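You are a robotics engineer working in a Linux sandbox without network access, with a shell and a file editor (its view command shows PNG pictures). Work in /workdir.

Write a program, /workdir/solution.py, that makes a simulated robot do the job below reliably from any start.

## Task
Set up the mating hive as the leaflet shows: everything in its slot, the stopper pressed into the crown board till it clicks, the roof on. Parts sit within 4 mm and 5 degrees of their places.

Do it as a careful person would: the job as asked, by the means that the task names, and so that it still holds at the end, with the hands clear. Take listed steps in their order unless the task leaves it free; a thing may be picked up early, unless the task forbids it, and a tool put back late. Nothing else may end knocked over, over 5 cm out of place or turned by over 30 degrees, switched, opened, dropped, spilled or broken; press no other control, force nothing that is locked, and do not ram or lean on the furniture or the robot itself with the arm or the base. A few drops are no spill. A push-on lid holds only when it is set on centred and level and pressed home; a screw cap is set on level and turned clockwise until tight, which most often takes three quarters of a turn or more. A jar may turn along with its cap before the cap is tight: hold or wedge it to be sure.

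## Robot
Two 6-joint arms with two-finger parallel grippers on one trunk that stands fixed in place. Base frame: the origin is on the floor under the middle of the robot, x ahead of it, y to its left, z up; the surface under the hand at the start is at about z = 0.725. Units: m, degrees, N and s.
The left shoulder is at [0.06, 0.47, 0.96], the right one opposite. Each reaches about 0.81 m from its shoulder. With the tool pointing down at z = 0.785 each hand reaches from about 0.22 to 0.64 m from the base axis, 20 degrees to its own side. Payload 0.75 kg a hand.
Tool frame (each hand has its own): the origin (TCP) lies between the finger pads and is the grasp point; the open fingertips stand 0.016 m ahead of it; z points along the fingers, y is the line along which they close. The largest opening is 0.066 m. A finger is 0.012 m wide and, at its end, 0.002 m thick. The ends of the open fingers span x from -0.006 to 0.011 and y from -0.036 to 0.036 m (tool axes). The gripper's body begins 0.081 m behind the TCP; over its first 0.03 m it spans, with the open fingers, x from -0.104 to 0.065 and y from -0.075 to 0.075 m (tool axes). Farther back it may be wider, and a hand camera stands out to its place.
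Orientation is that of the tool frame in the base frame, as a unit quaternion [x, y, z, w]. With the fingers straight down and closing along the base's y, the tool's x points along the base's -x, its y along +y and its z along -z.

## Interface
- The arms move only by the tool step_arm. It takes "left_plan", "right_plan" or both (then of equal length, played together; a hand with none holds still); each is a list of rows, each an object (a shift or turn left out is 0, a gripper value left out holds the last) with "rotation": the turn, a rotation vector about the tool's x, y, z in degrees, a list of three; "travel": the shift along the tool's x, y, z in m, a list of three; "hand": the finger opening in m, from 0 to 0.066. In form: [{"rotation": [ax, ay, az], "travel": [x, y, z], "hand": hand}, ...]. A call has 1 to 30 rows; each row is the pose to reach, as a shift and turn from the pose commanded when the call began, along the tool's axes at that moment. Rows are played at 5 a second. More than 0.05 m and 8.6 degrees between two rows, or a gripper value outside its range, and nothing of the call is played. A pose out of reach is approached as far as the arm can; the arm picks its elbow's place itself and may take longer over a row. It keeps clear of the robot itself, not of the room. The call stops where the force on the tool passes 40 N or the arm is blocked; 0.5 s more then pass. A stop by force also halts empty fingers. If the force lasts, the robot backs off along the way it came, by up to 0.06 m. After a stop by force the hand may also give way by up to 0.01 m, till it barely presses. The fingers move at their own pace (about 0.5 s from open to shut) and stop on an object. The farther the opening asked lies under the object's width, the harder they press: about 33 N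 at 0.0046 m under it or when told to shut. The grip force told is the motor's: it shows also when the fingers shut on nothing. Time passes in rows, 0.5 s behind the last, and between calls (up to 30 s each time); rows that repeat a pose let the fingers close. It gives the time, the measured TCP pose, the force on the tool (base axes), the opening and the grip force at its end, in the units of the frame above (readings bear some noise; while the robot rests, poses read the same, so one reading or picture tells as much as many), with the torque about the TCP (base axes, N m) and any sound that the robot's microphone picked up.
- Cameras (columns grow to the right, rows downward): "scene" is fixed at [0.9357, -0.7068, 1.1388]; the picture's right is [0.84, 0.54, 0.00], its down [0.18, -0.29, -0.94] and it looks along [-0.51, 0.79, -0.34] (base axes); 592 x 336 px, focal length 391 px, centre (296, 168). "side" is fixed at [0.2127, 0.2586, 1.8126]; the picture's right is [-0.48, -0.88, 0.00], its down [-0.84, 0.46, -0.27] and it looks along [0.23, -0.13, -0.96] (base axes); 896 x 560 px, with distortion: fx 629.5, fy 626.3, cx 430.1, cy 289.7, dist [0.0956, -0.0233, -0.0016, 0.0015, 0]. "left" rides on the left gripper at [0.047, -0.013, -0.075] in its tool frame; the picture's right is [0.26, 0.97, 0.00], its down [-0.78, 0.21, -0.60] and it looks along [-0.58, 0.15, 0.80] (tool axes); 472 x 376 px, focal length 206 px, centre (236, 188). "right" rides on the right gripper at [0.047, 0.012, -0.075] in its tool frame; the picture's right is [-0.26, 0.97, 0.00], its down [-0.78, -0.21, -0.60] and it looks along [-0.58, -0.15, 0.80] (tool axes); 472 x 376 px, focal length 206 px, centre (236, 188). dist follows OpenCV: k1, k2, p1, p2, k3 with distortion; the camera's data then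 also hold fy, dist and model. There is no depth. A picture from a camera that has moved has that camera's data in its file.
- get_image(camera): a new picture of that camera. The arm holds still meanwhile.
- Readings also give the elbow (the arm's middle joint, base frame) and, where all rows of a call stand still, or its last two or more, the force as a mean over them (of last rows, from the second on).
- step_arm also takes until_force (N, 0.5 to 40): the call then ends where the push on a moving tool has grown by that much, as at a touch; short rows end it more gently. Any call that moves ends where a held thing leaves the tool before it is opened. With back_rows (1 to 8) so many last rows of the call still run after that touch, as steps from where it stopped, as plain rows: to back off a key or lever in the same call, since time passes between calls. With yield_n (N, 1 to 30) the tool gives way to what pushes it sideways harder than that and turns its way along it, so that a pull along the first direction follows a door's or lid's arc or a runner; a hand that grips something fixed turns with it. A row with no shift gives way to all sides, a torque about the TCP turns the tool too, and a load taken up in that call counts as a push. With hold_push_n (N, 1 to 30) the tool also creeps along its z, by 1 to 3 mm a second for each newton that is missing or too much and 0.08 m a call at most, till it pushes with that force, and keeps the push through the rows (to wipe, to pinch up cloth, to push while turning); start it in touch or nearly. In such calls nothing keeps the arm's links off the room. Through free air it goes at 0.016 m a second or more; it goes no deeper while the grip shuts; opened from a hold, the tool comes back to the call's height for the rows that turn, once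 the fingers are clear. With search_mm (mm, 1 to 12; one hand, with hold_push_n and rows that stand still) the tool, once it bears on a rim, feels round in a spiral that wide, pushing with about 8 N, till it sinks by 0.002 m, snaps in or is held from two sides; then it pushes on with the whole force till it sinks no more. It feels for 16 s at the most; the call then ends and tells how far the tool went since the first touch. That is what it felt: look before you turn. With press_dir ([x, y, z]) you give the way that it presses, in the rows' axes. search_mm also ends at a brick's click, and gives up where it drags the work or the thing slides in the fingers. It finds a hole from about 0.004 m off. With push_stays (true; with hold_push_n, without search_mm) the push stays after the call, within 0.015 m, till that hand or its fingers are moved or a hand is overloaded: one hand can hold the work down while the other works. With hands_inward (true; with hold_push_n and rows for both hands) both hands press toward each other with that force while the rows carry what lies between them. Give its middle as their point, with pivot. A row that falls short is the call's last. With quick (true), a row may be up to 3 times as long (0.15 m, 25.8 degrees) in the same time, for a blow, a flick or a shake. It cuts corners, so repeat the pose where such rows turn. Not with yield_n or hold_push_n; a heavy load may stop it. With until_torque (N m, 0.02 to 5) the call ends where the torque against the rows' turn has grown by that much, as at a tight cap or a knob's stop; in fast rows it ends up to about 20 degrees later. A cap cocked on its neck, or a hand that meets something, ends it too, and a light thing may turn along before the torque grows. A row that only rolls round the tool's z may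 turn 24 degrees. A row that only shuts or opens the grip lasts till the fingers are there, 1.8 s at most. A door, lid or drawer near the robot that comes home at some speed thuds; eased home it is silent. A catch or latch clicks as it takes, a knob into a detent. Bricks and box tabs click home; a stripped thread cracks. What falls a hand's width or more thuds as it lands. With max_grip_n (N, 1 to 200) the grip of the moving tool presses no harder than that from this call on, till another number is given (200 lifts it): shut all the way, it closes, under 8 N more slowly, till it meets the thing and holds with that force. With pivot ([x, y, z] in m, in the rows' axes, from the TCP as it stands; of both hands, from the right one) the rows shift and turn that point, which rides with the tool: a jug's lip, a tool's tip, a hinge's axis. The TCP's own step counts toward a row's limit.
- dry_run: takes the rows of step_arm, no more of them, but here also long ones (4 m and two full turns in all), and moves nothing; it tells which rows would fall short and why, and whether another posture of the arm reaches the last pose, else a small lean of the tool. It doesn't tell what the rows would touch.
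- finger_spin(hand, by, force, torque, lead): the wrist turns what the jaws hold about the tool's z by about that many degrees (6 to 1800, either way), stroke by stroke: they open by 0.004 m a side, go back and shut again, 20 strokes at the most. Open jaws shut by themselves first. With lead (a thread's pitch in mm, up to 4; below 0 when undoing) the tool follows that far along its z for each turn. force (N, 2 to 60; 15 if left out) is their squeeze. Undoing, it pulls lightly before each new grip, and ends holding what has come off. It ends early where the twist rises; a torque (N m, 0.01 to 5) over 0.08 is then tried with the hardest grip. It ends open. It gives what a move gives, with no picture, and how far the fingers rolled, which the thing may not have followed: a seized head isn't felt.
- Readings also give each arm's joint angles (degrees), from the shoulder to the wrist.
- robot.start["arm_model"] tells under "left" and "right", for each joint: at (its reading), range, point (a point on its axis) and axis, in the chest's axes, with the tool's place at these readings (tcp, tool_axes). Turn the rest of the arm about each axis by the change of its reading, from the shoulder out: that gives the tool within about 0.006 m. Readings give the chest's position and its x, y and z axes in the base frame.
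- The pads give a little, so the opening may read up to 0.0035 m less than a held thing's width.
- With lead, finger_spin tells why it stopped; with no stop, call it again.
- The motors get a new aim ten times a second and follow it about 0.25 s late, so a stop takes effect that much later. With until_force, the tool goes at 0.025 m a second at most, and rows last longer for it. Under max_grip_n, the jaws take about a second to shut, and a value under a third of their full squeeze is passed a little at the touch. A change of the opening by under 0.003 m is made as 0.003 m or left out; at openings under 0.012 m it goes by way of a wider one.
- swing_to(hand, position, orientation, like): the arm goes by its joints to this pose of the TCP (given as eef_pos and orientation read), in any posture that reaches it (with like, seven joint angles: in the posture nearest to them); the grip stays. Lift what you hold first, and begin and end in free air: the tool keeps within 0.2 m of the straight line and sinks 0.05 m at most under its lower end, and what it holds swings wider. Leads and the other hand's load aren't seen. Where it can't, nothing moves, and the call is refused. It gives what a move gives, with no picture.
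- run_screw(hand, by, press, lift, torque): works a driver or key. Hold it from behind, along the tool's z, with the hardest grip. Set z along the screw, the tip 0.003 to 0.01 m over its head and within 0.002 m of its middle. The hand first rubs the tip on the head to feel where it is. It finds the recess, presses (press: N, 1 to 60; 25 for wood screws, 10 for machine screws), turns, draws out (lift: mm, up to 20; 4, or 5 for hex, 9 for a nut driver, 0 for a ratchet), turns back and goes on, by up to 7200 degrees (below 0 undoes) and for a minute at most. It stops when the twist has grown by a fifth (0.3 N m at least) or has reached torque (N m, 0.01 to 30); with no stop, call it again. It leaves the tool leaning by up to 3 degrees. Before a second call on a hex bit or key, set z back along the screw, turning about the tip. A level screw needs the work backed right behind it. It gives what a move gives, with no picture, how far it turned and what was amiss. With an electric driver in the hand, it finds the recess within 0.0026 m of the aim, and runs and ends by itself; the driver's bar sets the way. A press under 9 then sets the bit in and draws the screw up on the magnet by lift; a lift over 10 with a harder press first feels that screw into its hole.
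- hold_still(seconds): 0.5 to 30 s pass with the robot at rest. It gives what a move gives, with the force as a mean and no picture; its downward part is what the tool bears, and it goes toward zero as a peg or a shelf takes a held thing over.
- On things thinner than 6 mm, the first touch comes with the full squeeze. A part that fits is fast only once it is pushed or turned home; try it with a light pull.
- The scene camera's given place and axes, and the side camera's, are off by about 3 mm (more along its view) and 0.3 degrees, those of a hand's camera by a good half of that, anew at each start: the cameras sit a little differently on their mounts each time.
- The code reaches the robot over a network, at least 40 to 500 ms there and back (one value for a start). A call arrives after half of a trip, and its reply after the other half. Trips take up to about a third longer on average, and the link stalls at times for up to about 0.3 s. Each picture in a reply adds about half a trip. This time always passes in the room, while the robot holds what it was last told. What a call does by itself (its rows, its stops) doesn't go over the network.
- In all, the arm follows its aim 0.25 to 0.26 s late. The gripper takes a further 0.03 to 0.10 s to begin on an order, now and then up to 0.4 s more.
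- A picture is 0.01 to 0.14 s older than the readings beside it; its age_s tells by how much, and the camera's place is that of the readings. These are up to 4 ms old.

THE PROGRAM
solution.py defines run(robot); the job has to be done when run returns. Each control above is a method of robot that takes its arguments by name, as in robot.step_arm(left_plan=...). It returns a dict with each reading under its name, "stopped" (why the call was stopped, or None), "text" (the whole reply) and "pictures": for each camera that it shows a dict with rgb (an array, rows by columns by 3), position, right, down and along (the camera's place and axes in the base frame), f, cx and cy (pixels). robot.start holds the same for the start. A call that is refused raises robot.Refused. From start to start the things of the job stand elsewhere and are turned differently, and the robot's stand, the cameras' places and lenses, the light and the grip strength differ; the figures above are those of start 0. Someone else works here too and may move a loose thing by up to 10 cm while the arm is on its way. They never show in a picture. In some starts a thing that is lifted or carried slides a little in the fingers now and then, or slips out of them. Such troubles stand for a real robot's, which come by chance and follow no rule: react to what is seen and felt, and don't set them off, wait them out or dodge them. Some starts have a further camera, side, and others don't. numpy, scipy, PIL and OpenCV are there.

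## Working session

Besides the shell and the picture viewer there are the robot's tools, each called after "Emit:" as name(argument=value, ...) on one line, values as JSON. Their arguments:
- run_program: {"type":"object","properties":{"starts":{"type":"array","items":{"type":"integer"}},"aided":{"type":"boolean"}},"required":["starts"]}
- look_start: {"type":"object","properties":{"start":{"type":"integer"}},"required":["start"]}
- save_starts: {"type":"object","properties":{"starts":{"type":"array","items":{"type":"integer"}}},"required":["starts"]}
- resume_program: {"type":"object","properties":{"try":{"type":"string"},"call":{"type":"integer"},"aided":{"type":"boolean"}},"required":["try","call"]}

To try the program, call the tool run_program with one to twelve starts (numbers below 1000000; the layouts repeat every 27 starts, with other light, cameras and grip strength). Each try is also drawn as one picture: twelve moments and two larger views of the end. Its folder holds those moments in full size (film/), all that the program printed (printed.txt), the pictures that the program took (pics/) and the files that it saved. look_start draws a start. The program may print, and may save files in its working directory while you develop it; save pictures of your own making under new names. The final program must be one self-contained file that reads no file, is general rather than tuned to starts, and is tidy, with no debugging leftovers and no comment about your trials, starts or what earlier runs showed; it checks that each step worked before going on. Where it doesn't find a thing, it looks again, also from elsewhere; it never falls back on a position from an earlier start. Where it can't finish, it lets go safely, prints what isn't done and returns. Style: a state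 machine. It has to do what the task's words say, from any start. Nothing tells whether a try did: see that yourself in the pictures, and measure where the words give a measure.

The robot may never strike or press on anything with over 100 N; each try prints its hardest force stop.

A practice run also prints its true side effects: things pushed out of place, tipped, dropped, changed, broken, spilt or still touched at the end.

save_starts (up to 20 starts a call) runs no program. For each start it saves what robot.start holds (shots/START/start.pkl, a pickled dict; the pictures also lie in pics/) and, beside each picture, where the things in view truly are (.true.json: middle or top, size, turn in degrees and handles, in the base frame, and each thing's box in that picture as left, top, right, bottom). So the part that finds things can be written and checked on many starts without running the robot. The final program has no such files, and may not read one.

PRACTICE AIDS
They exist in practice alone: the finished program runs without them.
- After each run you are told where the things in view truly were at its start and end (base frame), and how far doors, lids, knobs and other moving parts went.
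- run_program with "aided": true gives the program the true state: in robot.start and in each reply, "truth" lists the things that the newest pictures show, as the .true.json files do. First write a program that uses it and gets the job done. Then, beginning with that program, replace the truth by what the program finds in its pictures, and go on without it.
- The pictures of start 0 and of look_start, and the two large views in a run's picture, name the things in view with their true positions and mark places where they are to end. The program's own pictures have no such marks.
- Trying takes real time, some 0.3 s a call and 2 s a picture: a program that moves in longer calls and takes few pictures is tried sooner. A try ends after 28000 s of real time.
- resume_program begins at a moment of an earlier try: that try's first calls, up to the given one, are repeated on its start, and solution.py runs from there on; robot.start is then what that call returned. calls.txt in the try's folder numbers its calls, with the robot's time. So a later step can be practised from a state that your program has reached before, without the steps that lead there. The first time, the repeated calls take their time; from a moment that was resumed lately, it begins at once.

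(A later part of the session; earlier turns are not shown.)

```bash
cd /workdir/dev; cat src/e_arm.py; cat src/f_parts.py
```

```text
# ------------------------------------------------------------------ the arms

class Trouble(Exception):
    """A step did not work out."""


# Degrees by which each joint rests off its command: by weight (SAG) and, against its last
# motion, by friction (DRAG). Columns: constant, then per metre of lever of elbow, wrist, hand.
SAG = np.array([(0, 0, 0, 0), (0.164, 1.54, -0.06, 1.535), (-0.103, 0, 0.51, 1.2),
                (0, 0, 0, 6.04), (0.047, 0, 0, 1.77), (0, 0, 0, 0)])
DRAG = np.array([(0.15, 0, 0, 0), (0.052, 0.39, 0.06, 1.285), (0.27, 0, 0.07, 0.425),
                 (0.13, 0, 0, 0), (0.153, 0, 0, 0.43), (0.13, 0, 0, 0)])
HAND_MASS = 0.5
WIDE = 0.066
FINGERTIPS = np.array([(0, 0.03, 0.01), (0, -0.03, 0.01), (0, 0, -0.02)])


class Sight(Node):
    """A hand's camera as it stood at given joint readings."""

    def __init__(self, arm):
        self.arm, self.read, self.basis_of, self.cached = arm, arm.read, (None, None), None

    @property
    def world(self):
        arm = self.arm
        if self.basis_of[0] is not arm.error or self.basis_of[1] is not arm.camera.T:
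            self.basis_of = arm.error, arm.camera.T
            self.cached = links(arm.shoulder, self.read + arm.error)[-1] @ arm.camera.T
        return self.cached

    def sway(self, size):
        arm, M = self.arm, np.zeros((6, size))
        M[:, arm.slot] = adjoint(inv(arm.camera.T)) @ jacobian(arm.shoulder, self.read + arm.error)
        M[:, arm.camera.slot] = np.eye(6)
        return M


class Arm(Node):
    """An arm's tool frame. Its uncertain quantities are the errors of the joint readings."""

    def __init__(self, side, robot, belief, call):
        super().__init__(side)
        self.belief, self.call = belief, call
        self.mirror = 1 if side == "left" else -1
        self.signs = np.array([-self.mirror, 1, 1, -self.mirror, 1, -self.mirror])
        self.shoulder = np.array([0.06, 0.47 * self.mirror, 0.96])
        self.home = np.array([-15.0 * self.mirror, -15, 100, 0, 90, 0])
        self.error, self.read, self.way, self.bias = np.zeros(6), None, np.ones(6), np.zeros((2, 6))
        self.load, self.mass, self.opening = None, 0, WIDE
        belief.reset(self, np.diag(np.radians([1.2, 1.2, 1.2, 3, 2.2, 3])))
        self.sense(robot.start)
        self.aim, self.aim_is_exact = self.T, False
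        self.camera = Node(side + " camera", inv(self.T) @ camera_pose(robot.start["pictures"][side]), self)
        belief.reset(self.camera, spread(1.3, 1.3, 2.5, 0.2, 0.2, 0.2))

    @property
    def q(self):
        return self.read + self.error

    def state(self):
        return self.error

    def nudge(self, state, step):
        self.error = state + np.degrees(step)
        self.T = links(self.shoulder, self.q)[-1]

    def basis(self):
        return jacobian(self.shoulder, self.q)

    def sense(self, reply):
        """Takes the readings in; the tool's pose refines the rounded joint angles."""
        q = np.delete(reply[self.name + "_joint angles"], 2) * self.signs
        told = pose(reply[self.name + "_eef_pos"], Rotation.from_quat(reply[self.name + "_orientation"]).as_matrix())
        weight = 1 / np.array([5e-5] * 3 + [6e-4] * 3)
        A = np.vstack([jacobian(self.shoulder, q) * weight[:, None], np.eye(6) / 5e-4])
        off = np.r_[step_between(links(self.shoulder, q)[-1], told) * weight, np.zeros(6)]
        q = q + np.degrees(np.linalg.lstsq(A, off, rcond=None)[0])
        if self.read is not None:
            moved = np.abs(q - self.read)
            self.belief.loosen(self, np.diag(np.radians(0.013 * np.sqrt(moved + moved.mean()))))
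        self.read, self.width = q, reply[self.name + "_width"]
        self.force = np.array(reply[self.name + "_ft_force"])
        self.nudge(self.error, np.zeros(6))

    def hand(self):
        """The boxes of the gripper and of what it holds, in the tool frame."""
        boxes = gripper(self.width)
        return boxes + self.load.shape.solid.moved(self.load.T) if self.load else boxes

    def boxes(self, q=None):
        frames = links(self.shoulder, self.q if q is None else q)
        return gripper(self.width).moved(frames[6]) + FOREARM_BOX.moved(frames[2]) + UPPER_ARM_BOX.moved(frames[1])

    def droop(self, path, ways):
        """How far the joints will rest off their commands along a path."""
        frames = links(self.shoulder, path)
        origins, axes = frames[:, :6, :3, 3], (frames[:, :6, :3, :3] @ JOINT_AXES[:, :, None])[..., 0]

        def lever(frame, point):
            return (np.cross(apply(frames[:, frame], [point]) - origins, (0, 0, -1)) * axes).sum(2)

        hand = lever(6, (0, 0, -0.1))
        if self.load:
            hand += self.mass / HAND_MASS * lever(6, apply(self.load.T, self.load.shape.middle))
        levers = np.stack([lever(2, (0, 0, 0)), lever(4, (0, 0, 0)), hand], 2)
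        drag = DRAG[:, 0] + np.abs((levers * DRAG[:, 1:]).sum(2))
        return SAG[:, 0] + (levers * SAG[:, 1:]).sum(2) - ways * drag + np.where(ways > 0, *self.bias)

    def follow(self, path, learn=0.0):
        """Plays joint angles, one set a row, making up for sag and friction."""
        ways, turning = [], self.q
        for q in path:
            onward = (q - turning) * self.way
            self.way = np.where(onward < -0.02, -self.way, self.way)
            turning = np.where((onward > 0) | (onward < -0.02), q, turning)
            ways.append(self.way)
        path, ways = np.vstack([self.q, path, path[-1]]), np.array([ways[0], *ways, ways[-1]])
        reply = self.play(links(self.shoulder, path - self.error - self.droop(path, ways))[:, -1])
        miss = np.clip(self.q - path[-1], -1.5, 1.5)
        self.bias += learn * miss * np.minimum(0.5 + np.abs(miss), 1) * np.where([self.way > 0, self.way < 0], 1, 0.5)
        return reply

    def play(self, poses):
        rows = []
        for A, B in zip([self.aim, *poses], poses):
            step = step_between(A, B)
            n = int(max(np.linalg.norm(step[:3]) / 0.046, np.linalg.norm(step[3:]) / 0.14)) + 1
            rows += [A @ step_pose(step * (k + 1) / n) for k in range(n)]
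        for chunk in np.array_split(rows, math.ceil(len(rows) / 28)):
            steps = [step_between(self.aim, T) for T in chunk]
            plan = [{"travel": s[:3].tolist(), "rotation": np.degrees(s[3:]).tolist()} for s in steps]
            reply = self.call("step_arm", **{self.name + "_plan": plan})
            self.aim = chunk[-1]
            if reply["stopped"]:
                self.lose_aim()
                raise Trouble(f"the {self.name} arm was stopped: {reply['stopped']}")
        return reply

    def lose_aim(self):
        """After a stop the commanded pose can only be guessed."""
        self.aim_is_exact = False
        self.aim = links(self.shoulder, self.read - self.droop(self.q[None], 0 * self.way[None])[0])[-1]

    def travel(self, chain):
        """Goes by straight lines in joint space through free air."""
        if not self.aim_is_exact:
            q = self.read - self.droop(self.q[None], 0 * self.way[None])[0]
            T = links(self.shoulder, q)[-1]
            self.call("swing_to", hand=self.name, position=T[:3, 3].tolist(),
                      orientation=Rotation.from_matrix(T[:3, :3]).as_quat().tolist(),
                      like=np.insert(q * self.signs, 2, 0).tolist())
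            self.aim, self.aim_is_exact = T, True
        path = []
        for a, b in zip(chain, chain[1:]):
            n = int(np.abs((b - a) / (3.5, 3.5, 5, 7, 6, 9)).max()) + 3
            path += list(a + (b - a) * (1 - np.cos(np.linspace(0.6, math.pi, n)))[:, None] / 2)
        self.follow(np.array(path), learn=0.3)

    def glide(self, goal, pace=0.012, learn=0.5):
        """Moves the tool along a straight line, easing off at the end."""
        step = step_between(self.T, goal)
        n = int(max(np.linalg.norm(step[:3]) / pace, np.linalg.norm(step[3:]) / 0.08) + 2.5)
        share = 1 - (1 - np.arange(1, n + 1) / n) ** 1.7
        poses = self.T @ step_poses(step * share[:, None])
        if leeway(self.shoulder, poses).min() < min(-2, leeway(self.shoulder, self.T) - 1):
            raise Trouble(f"the {self.name} arm cannot reach there")
        return self.follow(joints_for(self.shoulder, poses), learn)

    def miss(self, goal, points=FINGERTIPS):
        """How far the worst of some points on the tool is off its goal; height counts little."""
        return np.linalg.norm((apply(self.T, points) - apply(goal, points)) * (1, 1, 0.35), axis=1).max()

    def settle(self, goal, within=0.8 * MM, points=FINGERTIPS):
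        for _ in range(4):
            if self.miss(goal, points) > within:
                self.glide(goal)

    def grip(self, opening):
        if abs(opening - self.opening) > MM:
            self.opening = opening
            self.call("step_arm", **{self.name + "_plan": [{"hand": float(opening)}] * 3})

    def open(self):
        self.grip(WIDE)

    def hold(self, thing):
        self.load, self.mass, self.held_width = thing, thing.mass, self.width

    def picture(self, other):
        picture = Picture(self.call("get_image", camera=self.name)["pictures"][self.name], Sight(self))
        picture.cover(apply(self.T, finger_hulls(self.width)), 3)
        picture.cover(apply(other.T, finger_hulls(other.width)), 3)
        picture.cover(other.boxes().corners()[-6:], 2)
        return picture


# ------------------------------------------------------------------ grips and places

Grip = namedtuple("Grip", "T width opening cost final")
RELEASE = 5 * MM
PAD = shift(3, 0, 6)
BACK_OFF = 40
HALF_TURN = (EYE, rz(180))


def pinches(point, across, width, slack, tilts=range(-60, 61, 10), cost=0.0, final=True, toward=(0, 0, -1)):
    """Grips that pinch a point (mm) across a direction, each tilted about that direction."""
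    return [Grip(pose(np.array(point) * MM, np.c_[np.cross(y, toward), y, toward]) @ ry(tilt) @ inv(PAD),
                 width * MM, (width + slack) * MM, cost + (tilt / 45) ** 2, final)
            for y in (unit(across), -unit(across)) for tilt in tilts]


def grip_gaps(grips, at, room, leaving=False, far=0.008):
    """The least gap to the room of the gripper on its way into, or out of, each grip of a thing at a pose."""
    poses = np.array([g.T for g in grips])
    openings = np.array([g.width + RELEASE - 2 * MM if leaving else g.opening for g in grips])
    way = np.array([shift(z=-back) for back in (0, BACK_OFF / 2, BACK_OFF)])
    gaps = np.zeros(len(grips))
    for opening in set(openings):
        same = openings == opening
        gaps[same] = gripper(opening).gaps(at @ poses[same, None] @ way, room, far).reshape(-1, len(way)).min(1)
    return gaps


class Thing(Node):
    """A thing on the table. turns: poses of it with much the same outline. rests: the ways it lies."""

    def __init__(self, name, shape, turns=(EYE,), rests=(EYE,), grips=(), mass=0.0):
        super().__init__(name)
        self.shape, self.turns, self.rests, self.mass, self.known = shape, turns, rests, mass, False
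        self.grips = [g for g, gap in zip(grips, grip_gaps(grips, EYE, shape.solid)) if gap > 0.2 * MM] if grips else []

    def boxes(self):
        return self.shape.solid.moved(self.world)

    def centre(self):
        return apply(self.world, self.shape.middle)

    def doubt(self, size=1.0):
        """How the thing may have moved: in the fingers, in its slot, or about on the table."""
        if isinstance(self.parent, Arm):
            return self.at_pads(spread(1.5, 0.1, 1.5, 0.1, 2.5, 0.1)) * size
        about = adjoint(pose(self.shape.middle, self.T[:3, :3].T))
        if self.parent is not None:
            return about @ spread(1, 1, 0.6, 0.5, 0.5, 0.6) * size
        return about @ (spread(2, 2, 0.1, 0.05, 0.05, 1.5) if self.lies_flat() else spread(1.5, 1.5, 1, 1.2, 1.2, 1.5)) * size

    def at_pads(self, doubt):
        return adjoint(inv(self.T) @ PAD) @ doubt

    def lies_flat(self):
        return self.shape is not SLIDE and any(self.T[2, :3] @ rest[2, :3] > 0.9995 for rest in self.rests)


class Part(Thing):
    """A thing that goes into the hive. goals: its right poses there. stops: where it is lined up
    on its way in, as shifts from the goal along the hive's axes."""

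    def __init__(self, name, shape, place, alike, stops, **more):
        super().__init__(name, shape, **more)
        self.goals = [shift(*place) @ T for T in alike]
        self.stops = [shift(*stop) for stop in stops]
        self.placed = False


def above(*heights):
    return [(0, 0, h) for h in heights]


X, Y, Z = np.eye(3)


def make_slide():
    middle = shift(0, 1.7, 28)
    turns = [middle @ ry(a) @ rz(b) @ inv(middle) for a in (0, 90, 180, 270) for b in (0, 180)]
    grips = pinches((0, -11, 48), X, 16, 11, range(-30, 31, 10), toward=unit((0, 1, -1)))
    for height, skew, roll in product((18, 28, 38, 48), (0, -11, 11, -22, 22), (0, -12, 12)):
        R = (ry(skew) @ rz(roll))[:3, :3]
        cost = ((height - 33) / 15) ** 2 + (skew / 12) ** 2 + (roll / 9) ** 2
        width = (50 + 0.2 * abs(skew)) / R[0, 0]
        grips += pinches((0, 2.5, height), R @ X, width, 66 - width, range(-84, 85, 12), cost, False, toward=R @ -Y)
    for (y, z, length, lean), x in product(((1.7, 28, 56, 0), (-2.1, 30.6, 60, 26)), (0, -5, 5)):
        R = rx(lean)[:3, :3]
        grips += pinches((x, y, z), R @ Z, length, 66 - length, range(-56, 57, 8), 3 + lean / 10, False, toward=R @ -Y)
    return Part("entrance slide", SLIDE, (PORCH, -70.4, 12), [EYE], [(0, -25, 60), (0, -4, 37), (0, 0, 35), (0, 0, 28.5)],
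                turns=turns, rests=(rx(64), rx(-90)), grips=grips, mass=0.015)


def make_parts():
    """The parts in the leaflet's order."""
    excluder = Part("queen excluder", EXCLUDER, (46, 0, 12), HALF_TURN, above(125, 109, 102.5, 96.5), mass=0.03, rests=(ry(90),),
                    grips=[g for y in (-20, 0, 20) for g in pinches((0, y, 85), X, 4, 18, cost=abs(y) / 30)])
    feeder = Part("fondant feeder", FEEDER, (79.5, 0, 12), HALF_TURN, above(125, 109, 102.5, 96.5, 91, 84.5), mass=0.15,
                  grips=pinches((0, 0, 85), Y, 8, 24) + pinches((0, 0, 90), Y, 8, 24, cost=0.5))
    bar = [g for y in (-20, 0, 20) for g in pinches((0, y, 85), X, 18, 14, cost=abs(y) / 30)]
    frames = [Part(f"comb frame {k + 1}", FRAME, (x, 0, 23), HALF_TURN, above(112, 19, 12.5, 6.5), grips=bar, mass=0.04)
              for k, x in enumerate(np.take(FRAME_SLOTS, (2, 3, 1, 0)))]
    handles = [g for x in (-1, 1) for g in pinches((51 * x, 0, 18), Y, 17, 20) + pinches((67.5 * x, 0, 18), X, 55, 11, cost=1)]
    crown = Part("crown board", CROWN, (0, 0, 112), HALF_TURN, above(35, 9, 2.5), grips=handles, mass=0.09)
    around = [rz(a) for a in range(0, 360, 30)]
    stopper = Part("stopper", STOPPER, (0, 0, 112), around, above(35, 10), mass=0.005,
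                   grips=[g for T in around[:6] for g in pinches((0, 0, 19), T[:3, 0], 26, 20, range(-45, 46, 15))])
    roof = Part("hive roof", ROOF, (0, 0, 100), HALF_TURN, above(55, 22, 14), grips=pinches((0, 0, 58), Y, 20, 20), mass=0.2)
    return [make_slide(), excluder, feeder, *frames, crown, stopper, roof]


def make_hive():
    walls = [g for y in (-59, 59) for g in pinches((0, y, 80), Y, 14, 24, range(-45, 46, 15))]
    return Thing("mating hive", HIVE, HALF_TURN, grips=walls, mass=0.65)
```

```bash
cd /workdir/dev; cat src/a_geometry.py src/b_things.py
```

```text
"""Sets up the mating hive as its leaflet shows.

The hand cameras find every thing by fitting the edges of its known shape. A Kalman filter
holds the poses of the things together with the errors of the arms' joint readings. A state
machine stands the hive within reach, then picks, seats and checks each part in its turn.
"""
import math
from collections import namedtuple
from itertools import product

import cv2
import numpy as np
from scipy.sparse.csgraph import dijkstra
from scipy.spatial.transform import Rotation

MM = 0.001
TABLE = 0.725
EYE = np.eye(4)


# ------------------------------------------------------------------ geometry

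def unit(v):
    v = np.asarray(v, float)
    return v / (np.linalg.norm(v, axis=-1, keepdims=True) + 1e-12)


def pose(p=(0, 0, 0), R=None):
    T = np.eye(4)
    T[:3, 3] = p
    if R is not None:
        T[:3, :3] = R
    return T


def shift(x=0, y=0, z=0):
    """A translation given in mm."""
    return pose((x * MM, y * MM, z * MM))


def turn(axis, degrees):
    return pose(R=cv2.Rodrigues(unit(axis) * math.radians(degrees))[0])


def rx(degrees):
    return turn((1, 0, 0), degrees)


def ry(degrees):
    return turn((0, 1, 0), degrees)


def rz(degrees):
    return turn((0, 0, 1), degrees)


def inv(T):
    out = np.zeros_like(T)
    out[..., :3, :3] = np.swapaxes(T[..., :3, :3], -1, -2)
    out[..., :3, 3:] = -out[..., :3, :3] @ T[..., :3, 3:]
    out[..., 3, 3] = 1
    return out


def apply(T, points):
    return np.asarray(points) @ np.swapaxes(T[..., :3, :3], -1, -2) + (T[:3, 3] if T.ndim == 2 else T[..., None, :3, 3])


def step_pose(step):
    """The pose for a step: a shift in m, then a rotation vector in radians."""
    return pose(step[:3], cv2.Rodrigues(np.array(step[3:], float))[0])


def step_poses(steps):
    """step_pose for many steps at once."""
    out = np.tile(EYE, (len(steps), 1, 1))
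    out[:, :3, :3], out[:, :3, 3] = Rotation.from_rotvec(steps[:, 3:]).as_matrix(), steps[:, :3]
    return out


def step_between(A, B):
    D = inv(A) @ B
    return np.r_[D[:3, 3], cv2.Rodrigues(D[:3, :3])[0].ravel()]


def angle_between(A, B):
    return math.degrees(np.linalg.norm(step_between(A, B)[3:]))


def adjoint(T):
    """Carries a small step from the axes of T to those that T is given in."""
    R = T[:3, :3]
    return np.block([[R, np.cross(T[:3, 3], R.T).T], [np.zeros((3, 3)), R]])


def spread(x, y, z, about_x, about_y, about_z):
    """Standard deviations of a pose, from mm and degrees."""
    return np.diag([x * MM, y * MM, z * MM, *np.radians([about_x, about_y, about_z])])


def camera_pose(picture):
    u, _, v = np.linalg.svd(np.array([picture["right"], picture["down"], picture["along"]], float).T)
    return pose(picture["position"], u @ v)


CORNERS = np.array([(x, y, z) for x in (-1, 1) for y in (-1, 1) for z in (-1, 1)], float)


class Boxes:
    """Oriented boxes: a pose and three half sizes each."""

    def __init__(self, poses, halves):
        self.poses, self.halves = np.reshape(poses, (-1, 4, 4)), np.reshape(halves, (-1, 3))

    @classmethod
    def of(cls, spans):
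        """From rows (x0, x1, y0, y1, z0, z1) in mm."""
        spans = np.array([s[:6] for s in spans], float).reshape(-1, 3, 2) * MM
        return cls([pose(c) for c in spans.mean(2)], np.ptp(spans, axis=2) / 2)

    def __add__(self, other):
        return Boxes(np.vstack([self.poses, other.poses]), np.vstack([self.halves, other.halves]))

    def moved(self, T):
        return Boxes(T @ self.poses, self.halves)

    def corners(self):
        return apply(self.poses, CORNERS * self.halves[:, None])

    def gaps(self, poses, others, far=0.04):
        """The least gap to the others, up to far, with these boxes at each of the poses."""
        placed = np.reshape(poses, (-1, 1, 4, 4)) @ self.poses
        out = np.full(len(placed), far)
        back = inv(others.poses)
        radius = np.linalg.norm(self.halves, axis=1)
        for first in range(0, len(placed), 100):
            mine = placed[first:first + 100]
            local = np.abs(apply(back, mine[..., :3, 3].reshape(-1, 3))) - others.halves[:, None]
            near = np.linalg.norm(np.maximum(local, 0), axis=2).reshape(len(back), len(mine), -1) < radius + far
            b, n, a = np.nonzero(near)
            np.minimum.at(out, n + first, separation(back[b] @ mine[n, a], others.halves[b], self.halves[a]))
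        return out

    def hide(self, origins, targets):
        """Whether a box lies between each origin and its target."""
        back = inv(self.poses)
        a, b = apply(back, origins), apply(back, targets)
        d = np.where(np.abs(b - a) < 1e-9, 1e-9, b - a)
        one, two = (-self.halves[:, None] - a) / d, (self.halves[:, None] - a) / d
        enter, leave = np.minimum(one, two).max(2), np.maximum(one, two).min(2)
        return ((enter < leave) & (leave > 0) & (enter < 0.98)).any(0)


def separation(T, a, b):
    """Separating axis gaps between boxes a at the origin and boxes b at the poses T."""
    R, t = T[:, :3, :3], T[:, :3, 3]
    A = np.abs(R)
    best = np.maximum((np.abs(t) - a - (A * b[:, None]).sum(2)).max(1),
                      (np.abs((R * t[:, :, None]).sum(1)) - b - (A * a[:, :, None]).sum(1)).max(1))
    for i in range(3):
        j, k = (i + 1) % 3, (i + 2) % 3
        apart = np.abs(t[:, k, None] * R[:, j] - t[:, j, None] * R[:, k])
        reach = (a[:, j, None] * A[:, k] + a[:, k, None] * A[:, j]
                 + np.roll(b, -1, 1) * np.roll(A[:, i], -2, 1) + np.roll(b, -2, 1) * np.roll(A[:, i], -1, 1))
        length = np.sqrt(np.maximum(1 - R[:, i] ** 2, 1e-9))
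        best = np.maximum(best, np.where(length > 0.05, (apart - reach) / length, -1).max(1))
    return best


# ------------------------------------------------------------------ the robot's build

UPPER_ARM = np.array([0.06, 0, 0.3])
FOREARM, WRIST_TO_TOOL = 0.3, 0.1997
JOINT_AXES = np.eye(3)[[2, 1, 1, 2, 1, 2]]
JOINT_OFFSETS = np.array([(0, 0, 0), (0, 0, 0), UPPER_ARM, (0, 0, FOREARM), (0, 0, 0), (0, 0, 0)])
JOINT_LOW = np.array([-120, -85, 20, -125, 8, -174])
JOINT_HIGH = np.array([120, 71.5, 160, 125, 125, 174])
LEEWAY_SCALE = np.array([1, 3, 1, 1, 1.5, 1.5])
DOWN = ry(180)

# Cross sections of a finger in mm: tool z, x from and to, inner and outer face.
FINGER = np.array([(16, -1, 8, 0, 2.5), (-5, -8, 13, 0.5, 9), (-30, -19, 20, 2, 17),
                   (-45, -25, 26, 3, 26), (-55, -25, 26, 3.5, 27), (-81, -22, 18, 4, 26)])
PALM = Boxes.of([(-28, 28, -75, 75, -112, -81), (0, 65, -28, 28, -112, -72),
                 (-104, 0, -32, 32, -150, -81), (-45, 45, -40, 40, -200, -112)])
FOREARM_BOX = Boxes.of([(-40, 40, -45, 45, -40, 320)])
UPPER_ARM_BOX = Boxes.of([(-40, 80, -55, 55, 0, 330)])
TRUNK = Boxes.of([(-150, 170, -600, 600, 700, 900)])
TABLE_TOP = Boxes.of([(0, 1500, -1000, 1000, 600, TABLE / MM)])


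def links(shoulder, q):
    """The frames of the six joints and of the tool, for one set of joint angles (degrees) or many."""
    q = np.radians(q)
    frames, T = [], pose(shoulder)
    for k, (offset, axis) in enumerate(zip(JOINT_OFFSETS, JOINT_AXES)):
        a, b = (0, 1) if axis[2] else (2, 0)
        joint = np.zeros((*q.shape[:-1], 4, 4)) + pose(offset)
        joint[..., a, a] = joint[..., b, b] = np.cos(q[..., k])
        joint[..., b, a], joint[..., a, b] = np.sin(q[..., k]), -np.sin(q[..., k])
        T = T @ joint
        frames.append(T)
    return np.stack(frames + [T @ pose((0, 0, WRIST_TO_TOOL))], -3)


def jacobian(shoulder, q):
    """The step of the tool for a radian at each joint."""
    frames = inv(links(shoulder, q)[-1]) @ links(shoulder, q)[:-1]
    axes = (frames[:, :3, :3] @ JOINT_AXES[:, :, None])[:, :, 0]
    return np.c_[np.cross(frames[:, :3, 3], axes), axes].T


def joints_for(shoulder, T):
    """Joint angles with the elbow up and the wrist bent down, for one tool pose or many."""
    R = T[..., :3, :3]
    w = T[..., :3, 3] - R[..., 2] * WRIST_TO_TOOL - shoulder
    upper, far = np.linalg.norm(UPPER_ARM), np.linalg.norm(w, axis=-1)
    lean = np.arctan2(np.hypot(w[..., 0], w[..., 1]), w[..., 2])
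    waist = np.arctan2(w[..., 1], w[..., 0])
    split = (upper ** 2 - FOREARM ** 2) / far
    lift = lean - np.arccos(np.clip((far + split) / (2 * upper), -1, 1)) - math.atan2(UPPER_ARM[0], UPPER_ARM[2])
    pitch = lean + np.arccos(np.clip((far - split) / (2 * FOREARM), -1, 1))
    c, s, cp, sp = (f(a)[..., None] for a in (waist, pitch) for f in (np.cos, np.sin))
    ahead, y = c * R[..., 0, :] + s * R[..., 1, :], c * R[..., 1, :] - s * R[..., 0, :]
    x, z = cp * ahead - sp * R[..., 2, :], sp * ahead + cp * R[..., 2, :]
    return np.degrees(np.stack([waist, lift, pitch - lift, np.arctan2(y[..., 2], x[..., 2]),
                                np.arccos(np.clip(z[..., 2], -1, 1)), np.arctan2(z[..., 1], -z[..., 0])], -1))


def leeway(shoulder, T):
    """Roughly the degrees left to the nearest joint limit; below zero where the pose is out of reach."""
    q = joints_for(shoulder, T)
    far = np.linalg.norm(T[..., :3, 3] - T[..., :3, 2] * WRIST_TO_TOOL - shoulder, axis=-1)
    beyond = np.maximum(far - np.linalg.norm(UPPER_ARM) - FOREARM, 0) / MM
    return (np.minimum(q - JOINT_LOW, JOINT_HIGH - q) * LEEWAY_SCALE).min(-1) - beyond


def finger_section(z):
    return [np.interp(-z, -FINGER[:, 0], FINGER[:, k]) for k in range(1, 5)]


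def gripper(opening):
    """The boxes of a gripper in its tool frame."""
    cuts, spans = (16, 12, 7, 1, -6, -17, -32, -81), []
    for ahead, behind in zip(cuts, cuts[1:]):
        x0, x1, _, outer = finger_section(max(behind + 1, -55))
        inner = finger_section(ahead)[2]
        spans += [(x0, x1, s * (opening / 2 / MM + inner), s * (opening / 2 / MM + outer), behind, ahead) for s in (1, -1)]
    return Boxes.of(spans) + PALM


def finger_hulls(opening):
    """Convex pieces of both fingers in the tool frame, eight corners each."""
    rings = np.array([[[(x, s * (opening / 2 / MM + y), z) for x in (x0, x1) for y in (y0, y1)]
                       for z, x0, x1, y0, y1 in FINGER] for s in (1, -1)]) * MM
    return np.concatenate([rings[:, :-1], rings[:, 1:]], 2).reshape(-1, 8, 3)


# ------------------------------------------------------------------ the things

# Brightness, redness and blueness (see features) of each material beyond those of the table,
# on faces that look up and on faces that look sideways.
COLOURS = {
    "table": ((0, 0, 0), (0, 0, 0)),
    "yellow": ((0.58, 0.12, -0.7), (0.3, 0.28, -1.05)),
    "pine": ((0.37, 0.19, -0.35), (0.25, 0.28, -0.5)),
    "ply": ((0.47, 0.28, -0.48), (0.1, 0.38, -0.6)),
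    "beech": ((0.33, 0.3, -0.44), (0, 0.36, -0.55)),
    "walnut": ((0, 0.29, -0.37), (-0.2, 0.39, -0.57)),
    "cream": ((0.55, 0.11, -0.25), (0.28, 0.23, -0.42)),
    "comb": ((0.1, 0.45, -0.87), (0.02, 0.45, -0.87)),
    "cork": ((0.44, 0.28, -0.47), (0.05, 0.34, -0.53)),
    "white": ((0.63, 0.04, -0.03), (0.36, 0.08, -0.14)),
    "paper": ((0.65, 0.04, -0.04), (0.6, 0.04, -0.04)),
    "fondant": ((0.35, 0.07, -0.24), (0.35, 0.07, -0.24)),
    "green": ((0.15, -0.45, -0.22), (-0.18, -0.35, -0.3)),
    "red": ((0.25, 1.16, -0.56), (0.05, 1.23, -0.63)),
    "teal": ((0.06, -0.43, 0.18), (-0.21, -0.36, 0.11)),
    "dark": ((-0.32, 0.13, -0.17), (-0.36, 0.16, -0.24)),
    "hole": ((-0.09, 0.09, -0.11), (-0.09, 0.09, -0.11)),
}
TABLE_LOOK = np.array([2.72, -0.04, 0.03])
LOOKS = TABLE_LOOK + np.array(list(COLOURS.values()))
GLARING = TABLE_LOOK[0] + 0.22
MATERIAL = {name: i for i, name in enumerate(COLOURS)}
HUE_DOUBT = np.array([{"table": 0.5, "dark": 0.9, "hole": 0.8}.get(name, 0.15) for name in COLOURS])


def outermost(points):
    """The few points that span most of the convex hull."""
    ways = np.vstack([CORNERS * weights for weights in ((1, 1, 1), (4, 1, 1), (1, 4, 1), (1, 1, 4))])
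    return points[np.unique((points @ ways.T).argmax(0))]


class Shape:
    """A solid of boxes (x0, x1, y0, y1, z0, z1, material) and upright cones
    (r0, r1, z0, z1, material), given in mm, with points along its edges."""
    STEP = 2.5 * MM

    def __init__(self, boxes, cones=(), solid=None):
        spans = np.array([b[:6] for b in boxes], float).reshape(-1, 3, 2) * MM
        self.lo, self.hi = spans.min(2), spans.max(2)
        self.material = np.array([MATERIAL[b[6]] for b in boxes], int)
        self.cones = [(*np.array(c[:4]) * MM, MATERIAL[c[4]]) for c in cones]
        self.solid = Boxes.of(solid or boxes)
        points, ways = (np.vstack(x) for x in zip(*self.edges()))
        first = np.sort(np.unique(points.round(4), axis=0, return_index=True)[1])
        self.points, self.ways = points[first], ways[first]
        self.low, self.high = self.points.min(0), self.points.max(0)
        self.middle = (self.low + self.high) / 2
        self.materials = {*self.material, *(c[4] for c in self.cones)} - {MATERIAL["dark"], MATERIAL["hole"]}
        self.hull = outermost(self.points if cones and not boxes else self.solid.corners().reshape(-1, 3))

    def edges(self):
        axes = np.eye(3)
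        for lo, hi in zip(self.lo, self.hi):
            for a in range(3):
                n = int((hi[a] - lo[a]) / self.STEP + 0.5)
                u, v = axes[(a + 1) % 3], axes[(a + 2) % 3]
                for corner in (0 * u, u, v, u + v):
                    p = lo + (hi - lo) * (corner + np.outer((np.arange(n) + 0.5) / max(n, 1), axes[a]))
                    around = np.sort([self.filling(p + 2e-5 * w) for w in (u + v, u - v, v - u, -u - v)], 0)
                    count = (around > 0).sum(0)
                    keep = (count % 2 == 1) | ((count == 2) & (around[2] != around[3]))
                    yield p[keep], np.tile(axes[a], (keep.sum(), 1))
        a = np.linspace(0, 2 * math.pi, 36, endpoint=False)
        for r0, r1, z0, z1, _ in self.cones:
            for r, z in ((r0, z0), (r1, z1)):
                yield np.c_[r * np.cos(a), r * np.sin(a), 0 * a + z], np.c_[-np.sin(a), np.cos(a), 0 * a]

    def filling(self, p):
        inside = np.all((p[:, None] > self.lo) & (p[:, None] < self.hi), 2)
        return (inside * self.material).max(1, initial=0)

    def cast(self, o, d):
        """Which of the unit rays d from o hit, and distance, material and normal for these."""
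        r = 1 / np.where(np.abs(d) < 1e-9, 1e-9, d)
        a, b = (self.low - MM - o) * r, (self.high + MM - o) * r
        near = np.flatnonzero(np.maximum(np.minimum(a, b).max(1), 0) < np.maximum(a, b).min(1))
        d, r = d[near], r[near].astype(np.float32)
        far, material, normal = np.full(len(d), np.inf), np.zeros(len(d), int), np.zeros((len(d), 3))
        if len(self.lo) and len(d):
            lo, hi = (self.lo - o).astype(np.float32), (self.hi - o).astype(np.float32)
            ends = [(lo[:, k] * r[:, k, None], hi[:, k] * r[:, k, None]) for k in range(3)]
            enter = [np.minimum(*e) for e in ends]
            first = np.maximum(np.maximum(enter[0], enter[1]), enter[2])
            last = np.minimum(np.minimum(np.maximum(*ends[0]), np.maximum(*ends[1])), np.maximum(*ends[2]))
            first = np.where((first < last) & (first > 0), first, np.inf)
            box, rows = first.argmin(1), np.arange(len(d))
            axis = np.argmax([e[rows, box] for e in enter], 0)
            far[:], material[:] = first[rows, box], self.material[box]
            normal[rows, axis] = -np.sign(d[rows, axis])
        for r0, r1, z0, z1, stuff in self.cones if len(d) else ():
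            slope = (r1 - r0) / (z1 - z0)
            radius = r0 + slope * (o[2] - z0)
            A = d[:, 0] ** 2 + d[:, 1] ** 2 - (slope * d[:, 2]) ** 2
            B = d[:, :2] @ o[:2] - radius * slope * d[:, 2]
            root = B * B - A * (o[:2] @ o[:2] - radius ** 2)
            wall = (-B - np.sqrt(np.maximum(root, 0))) / np.where(np.abs(A) < 1e-9, 1e-9, A)
            p = o + d * wall[:, None]
            hits = [(wall, (root > 0) & (p[:, 2] > z0) & (p[:, 2] < z1), unit(p * [1, 1, 0]))]
            for rim, z, sign in ((r0, z0, -1), (r1, z1, 1)):
                cap = (z - o[2]) * r[:, 2]
                inside = np.linalg.norm(o[:2] + d[:, :2] * cap[:, None], axis=1) < rim
                hits.append((cap, inside, np.tile([0, 0, sign], (len(d), 1))))
            for distance, hit, n in hits:
                hit = hit & (distance > 0) & (distance < far)
                far[hit], material[hit], normal[hit] = distance[hit], stuff, n[hit]
        return near, far, material, normal


def both(box, axis):
    """A box and its mirror image along the axis."""
    return [box, tuple(-v if i // 2 == axis else v for i, v in enumerate(box))]


FRAME_SLOTS = (-85, -50, -15, 20)
RACK_SLOTS = (-84, -40, 4, 48)
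RACK_END_SLOT = 90
PORCH = -40


def hive_shape():
    walls = both((-119, 119, 60, 66, 0, 118, "yellow"), 1) + both((113, 119, -60, 60, 0, 118, "yellow"), 0)
    liner = both((105, 113, -60, 60, 0, 112, "pine"), 0) + [(-105, 105, -52, 52, 0, 12, "pine")]
    for box in ((-105, 43, 52, 60, 0, 102), (49, 105, 52, 60, 0, 112), (49, 54, 47, 52, 0, 100)):
        liner += both((*box, "pine"), 1)
    ends = [-105] + [x + side for x in FRAME_SLOTS for side in (-10, 10)] + [43]
    for x0, x1 in zip(ends[::2], ends[1::2]):
        liner += both((x0, x1, 52, 60, 102, 112, "pine"), 1)
    porch = (both((26, 32, -71.4, -66, 12, 44, "pine"), 0) + both((19, 32, -75.3, -71.4, 12, 44, "pine"), 0)
             + [(-36, 36, -88, -66, 4, 12, "pine"), (-16, 16, -66.1, -66, 14, 25.5, "dark")])
    return Shape(walls + liner + [(x0 + PORCH, x1 + PORCH, *rest) for x0, x1, *rest in porch])


def rack_shape():
    rails = [(x + side * 10.2, x + side * 15.4) for x in RACK_SLOTS for side in (1, -1)]
    rails += [(RACK_END_SLOT + side * 3, RACK_END_SLOT + side * 8.6) for side in (1, -1)]
    return Shape([(-107, 107, -60, 60, 0, 12, "walnut")] + [(*x, -57, 57, 12, 26, "walnut") for x in rails])


def slide_shape():
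    body = [(-25, 25, 0, 3.4, 0, 56, "red"), (-8, 8, -18, 0, 39, 56, "red")]
    return Shape(body + [(k * 4.5 - 1, k * 4.5 + 1, -0.05, 3.45, 3.5, 16, "dark") for k in range(-3, 4)], solid=body)


HIVE, RACK, SLIDE = hive_shape(), rack_shape(), slide_shape()
EXCLUDER = Shape([(-2, 2, -59, 59, 0, 98, "green")])
FEEDER = Shape(both((21.5, 24.5, -51, 51, 0, 97, "white"), 0) + both((-21.5, 21.5, 48, 51, 0, 97, "white"), 1)
               + [(-21.5, 21.5, -4, 4, 62, 97, "white"), (-21.5, 21.5, -48, 48, 3, 62, "fondant"),
                  (-21.5, 21.5, -48, 48, 0, 3, "white")])
FRAME = Shape([(-9, 9, -59, 59, 79, 88, "cream"), (-8.9, 8.9, -41, 41, 6, 79, "comb"), (-9, 9, -41, 41, 0, 6, "cream")]
              + both((-9, 9, 41, 47, 0, 79, "cream"), 1), solid=[(-9, 9, -59, 59, 79, 88), (-9, 9, -47, 47, 0, 79)])
CROWN = Shape([(-112, 112, -59, 59, 0, 6, "ply")] + both((40, 95, -8.6, 8.6, 6, 23, "beech"), 0), [(12, 12, 6, 6.05, "hole")])
STOPPER = Shape([], [(11.5, 13.3, 0, 22, "cork")], solid=[(-12, 12, -12, 12, 0, 22)])
ROOF = Shape([(-127, 127, -74, 74, 0, 46, "teal"), (-45, 45, -10, 10, 46, 66, "beech")])
HOLDER = Shape([(-32.5, 32.5, -40, 40, 0, 11.5, "beech")] + both((2.7, 8.4, -37, 37, 11.5, 32, "beech"), 0))
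LEAFLET = Shape([(-210, 210, 0, 3, 0, 297, "paper")])
```

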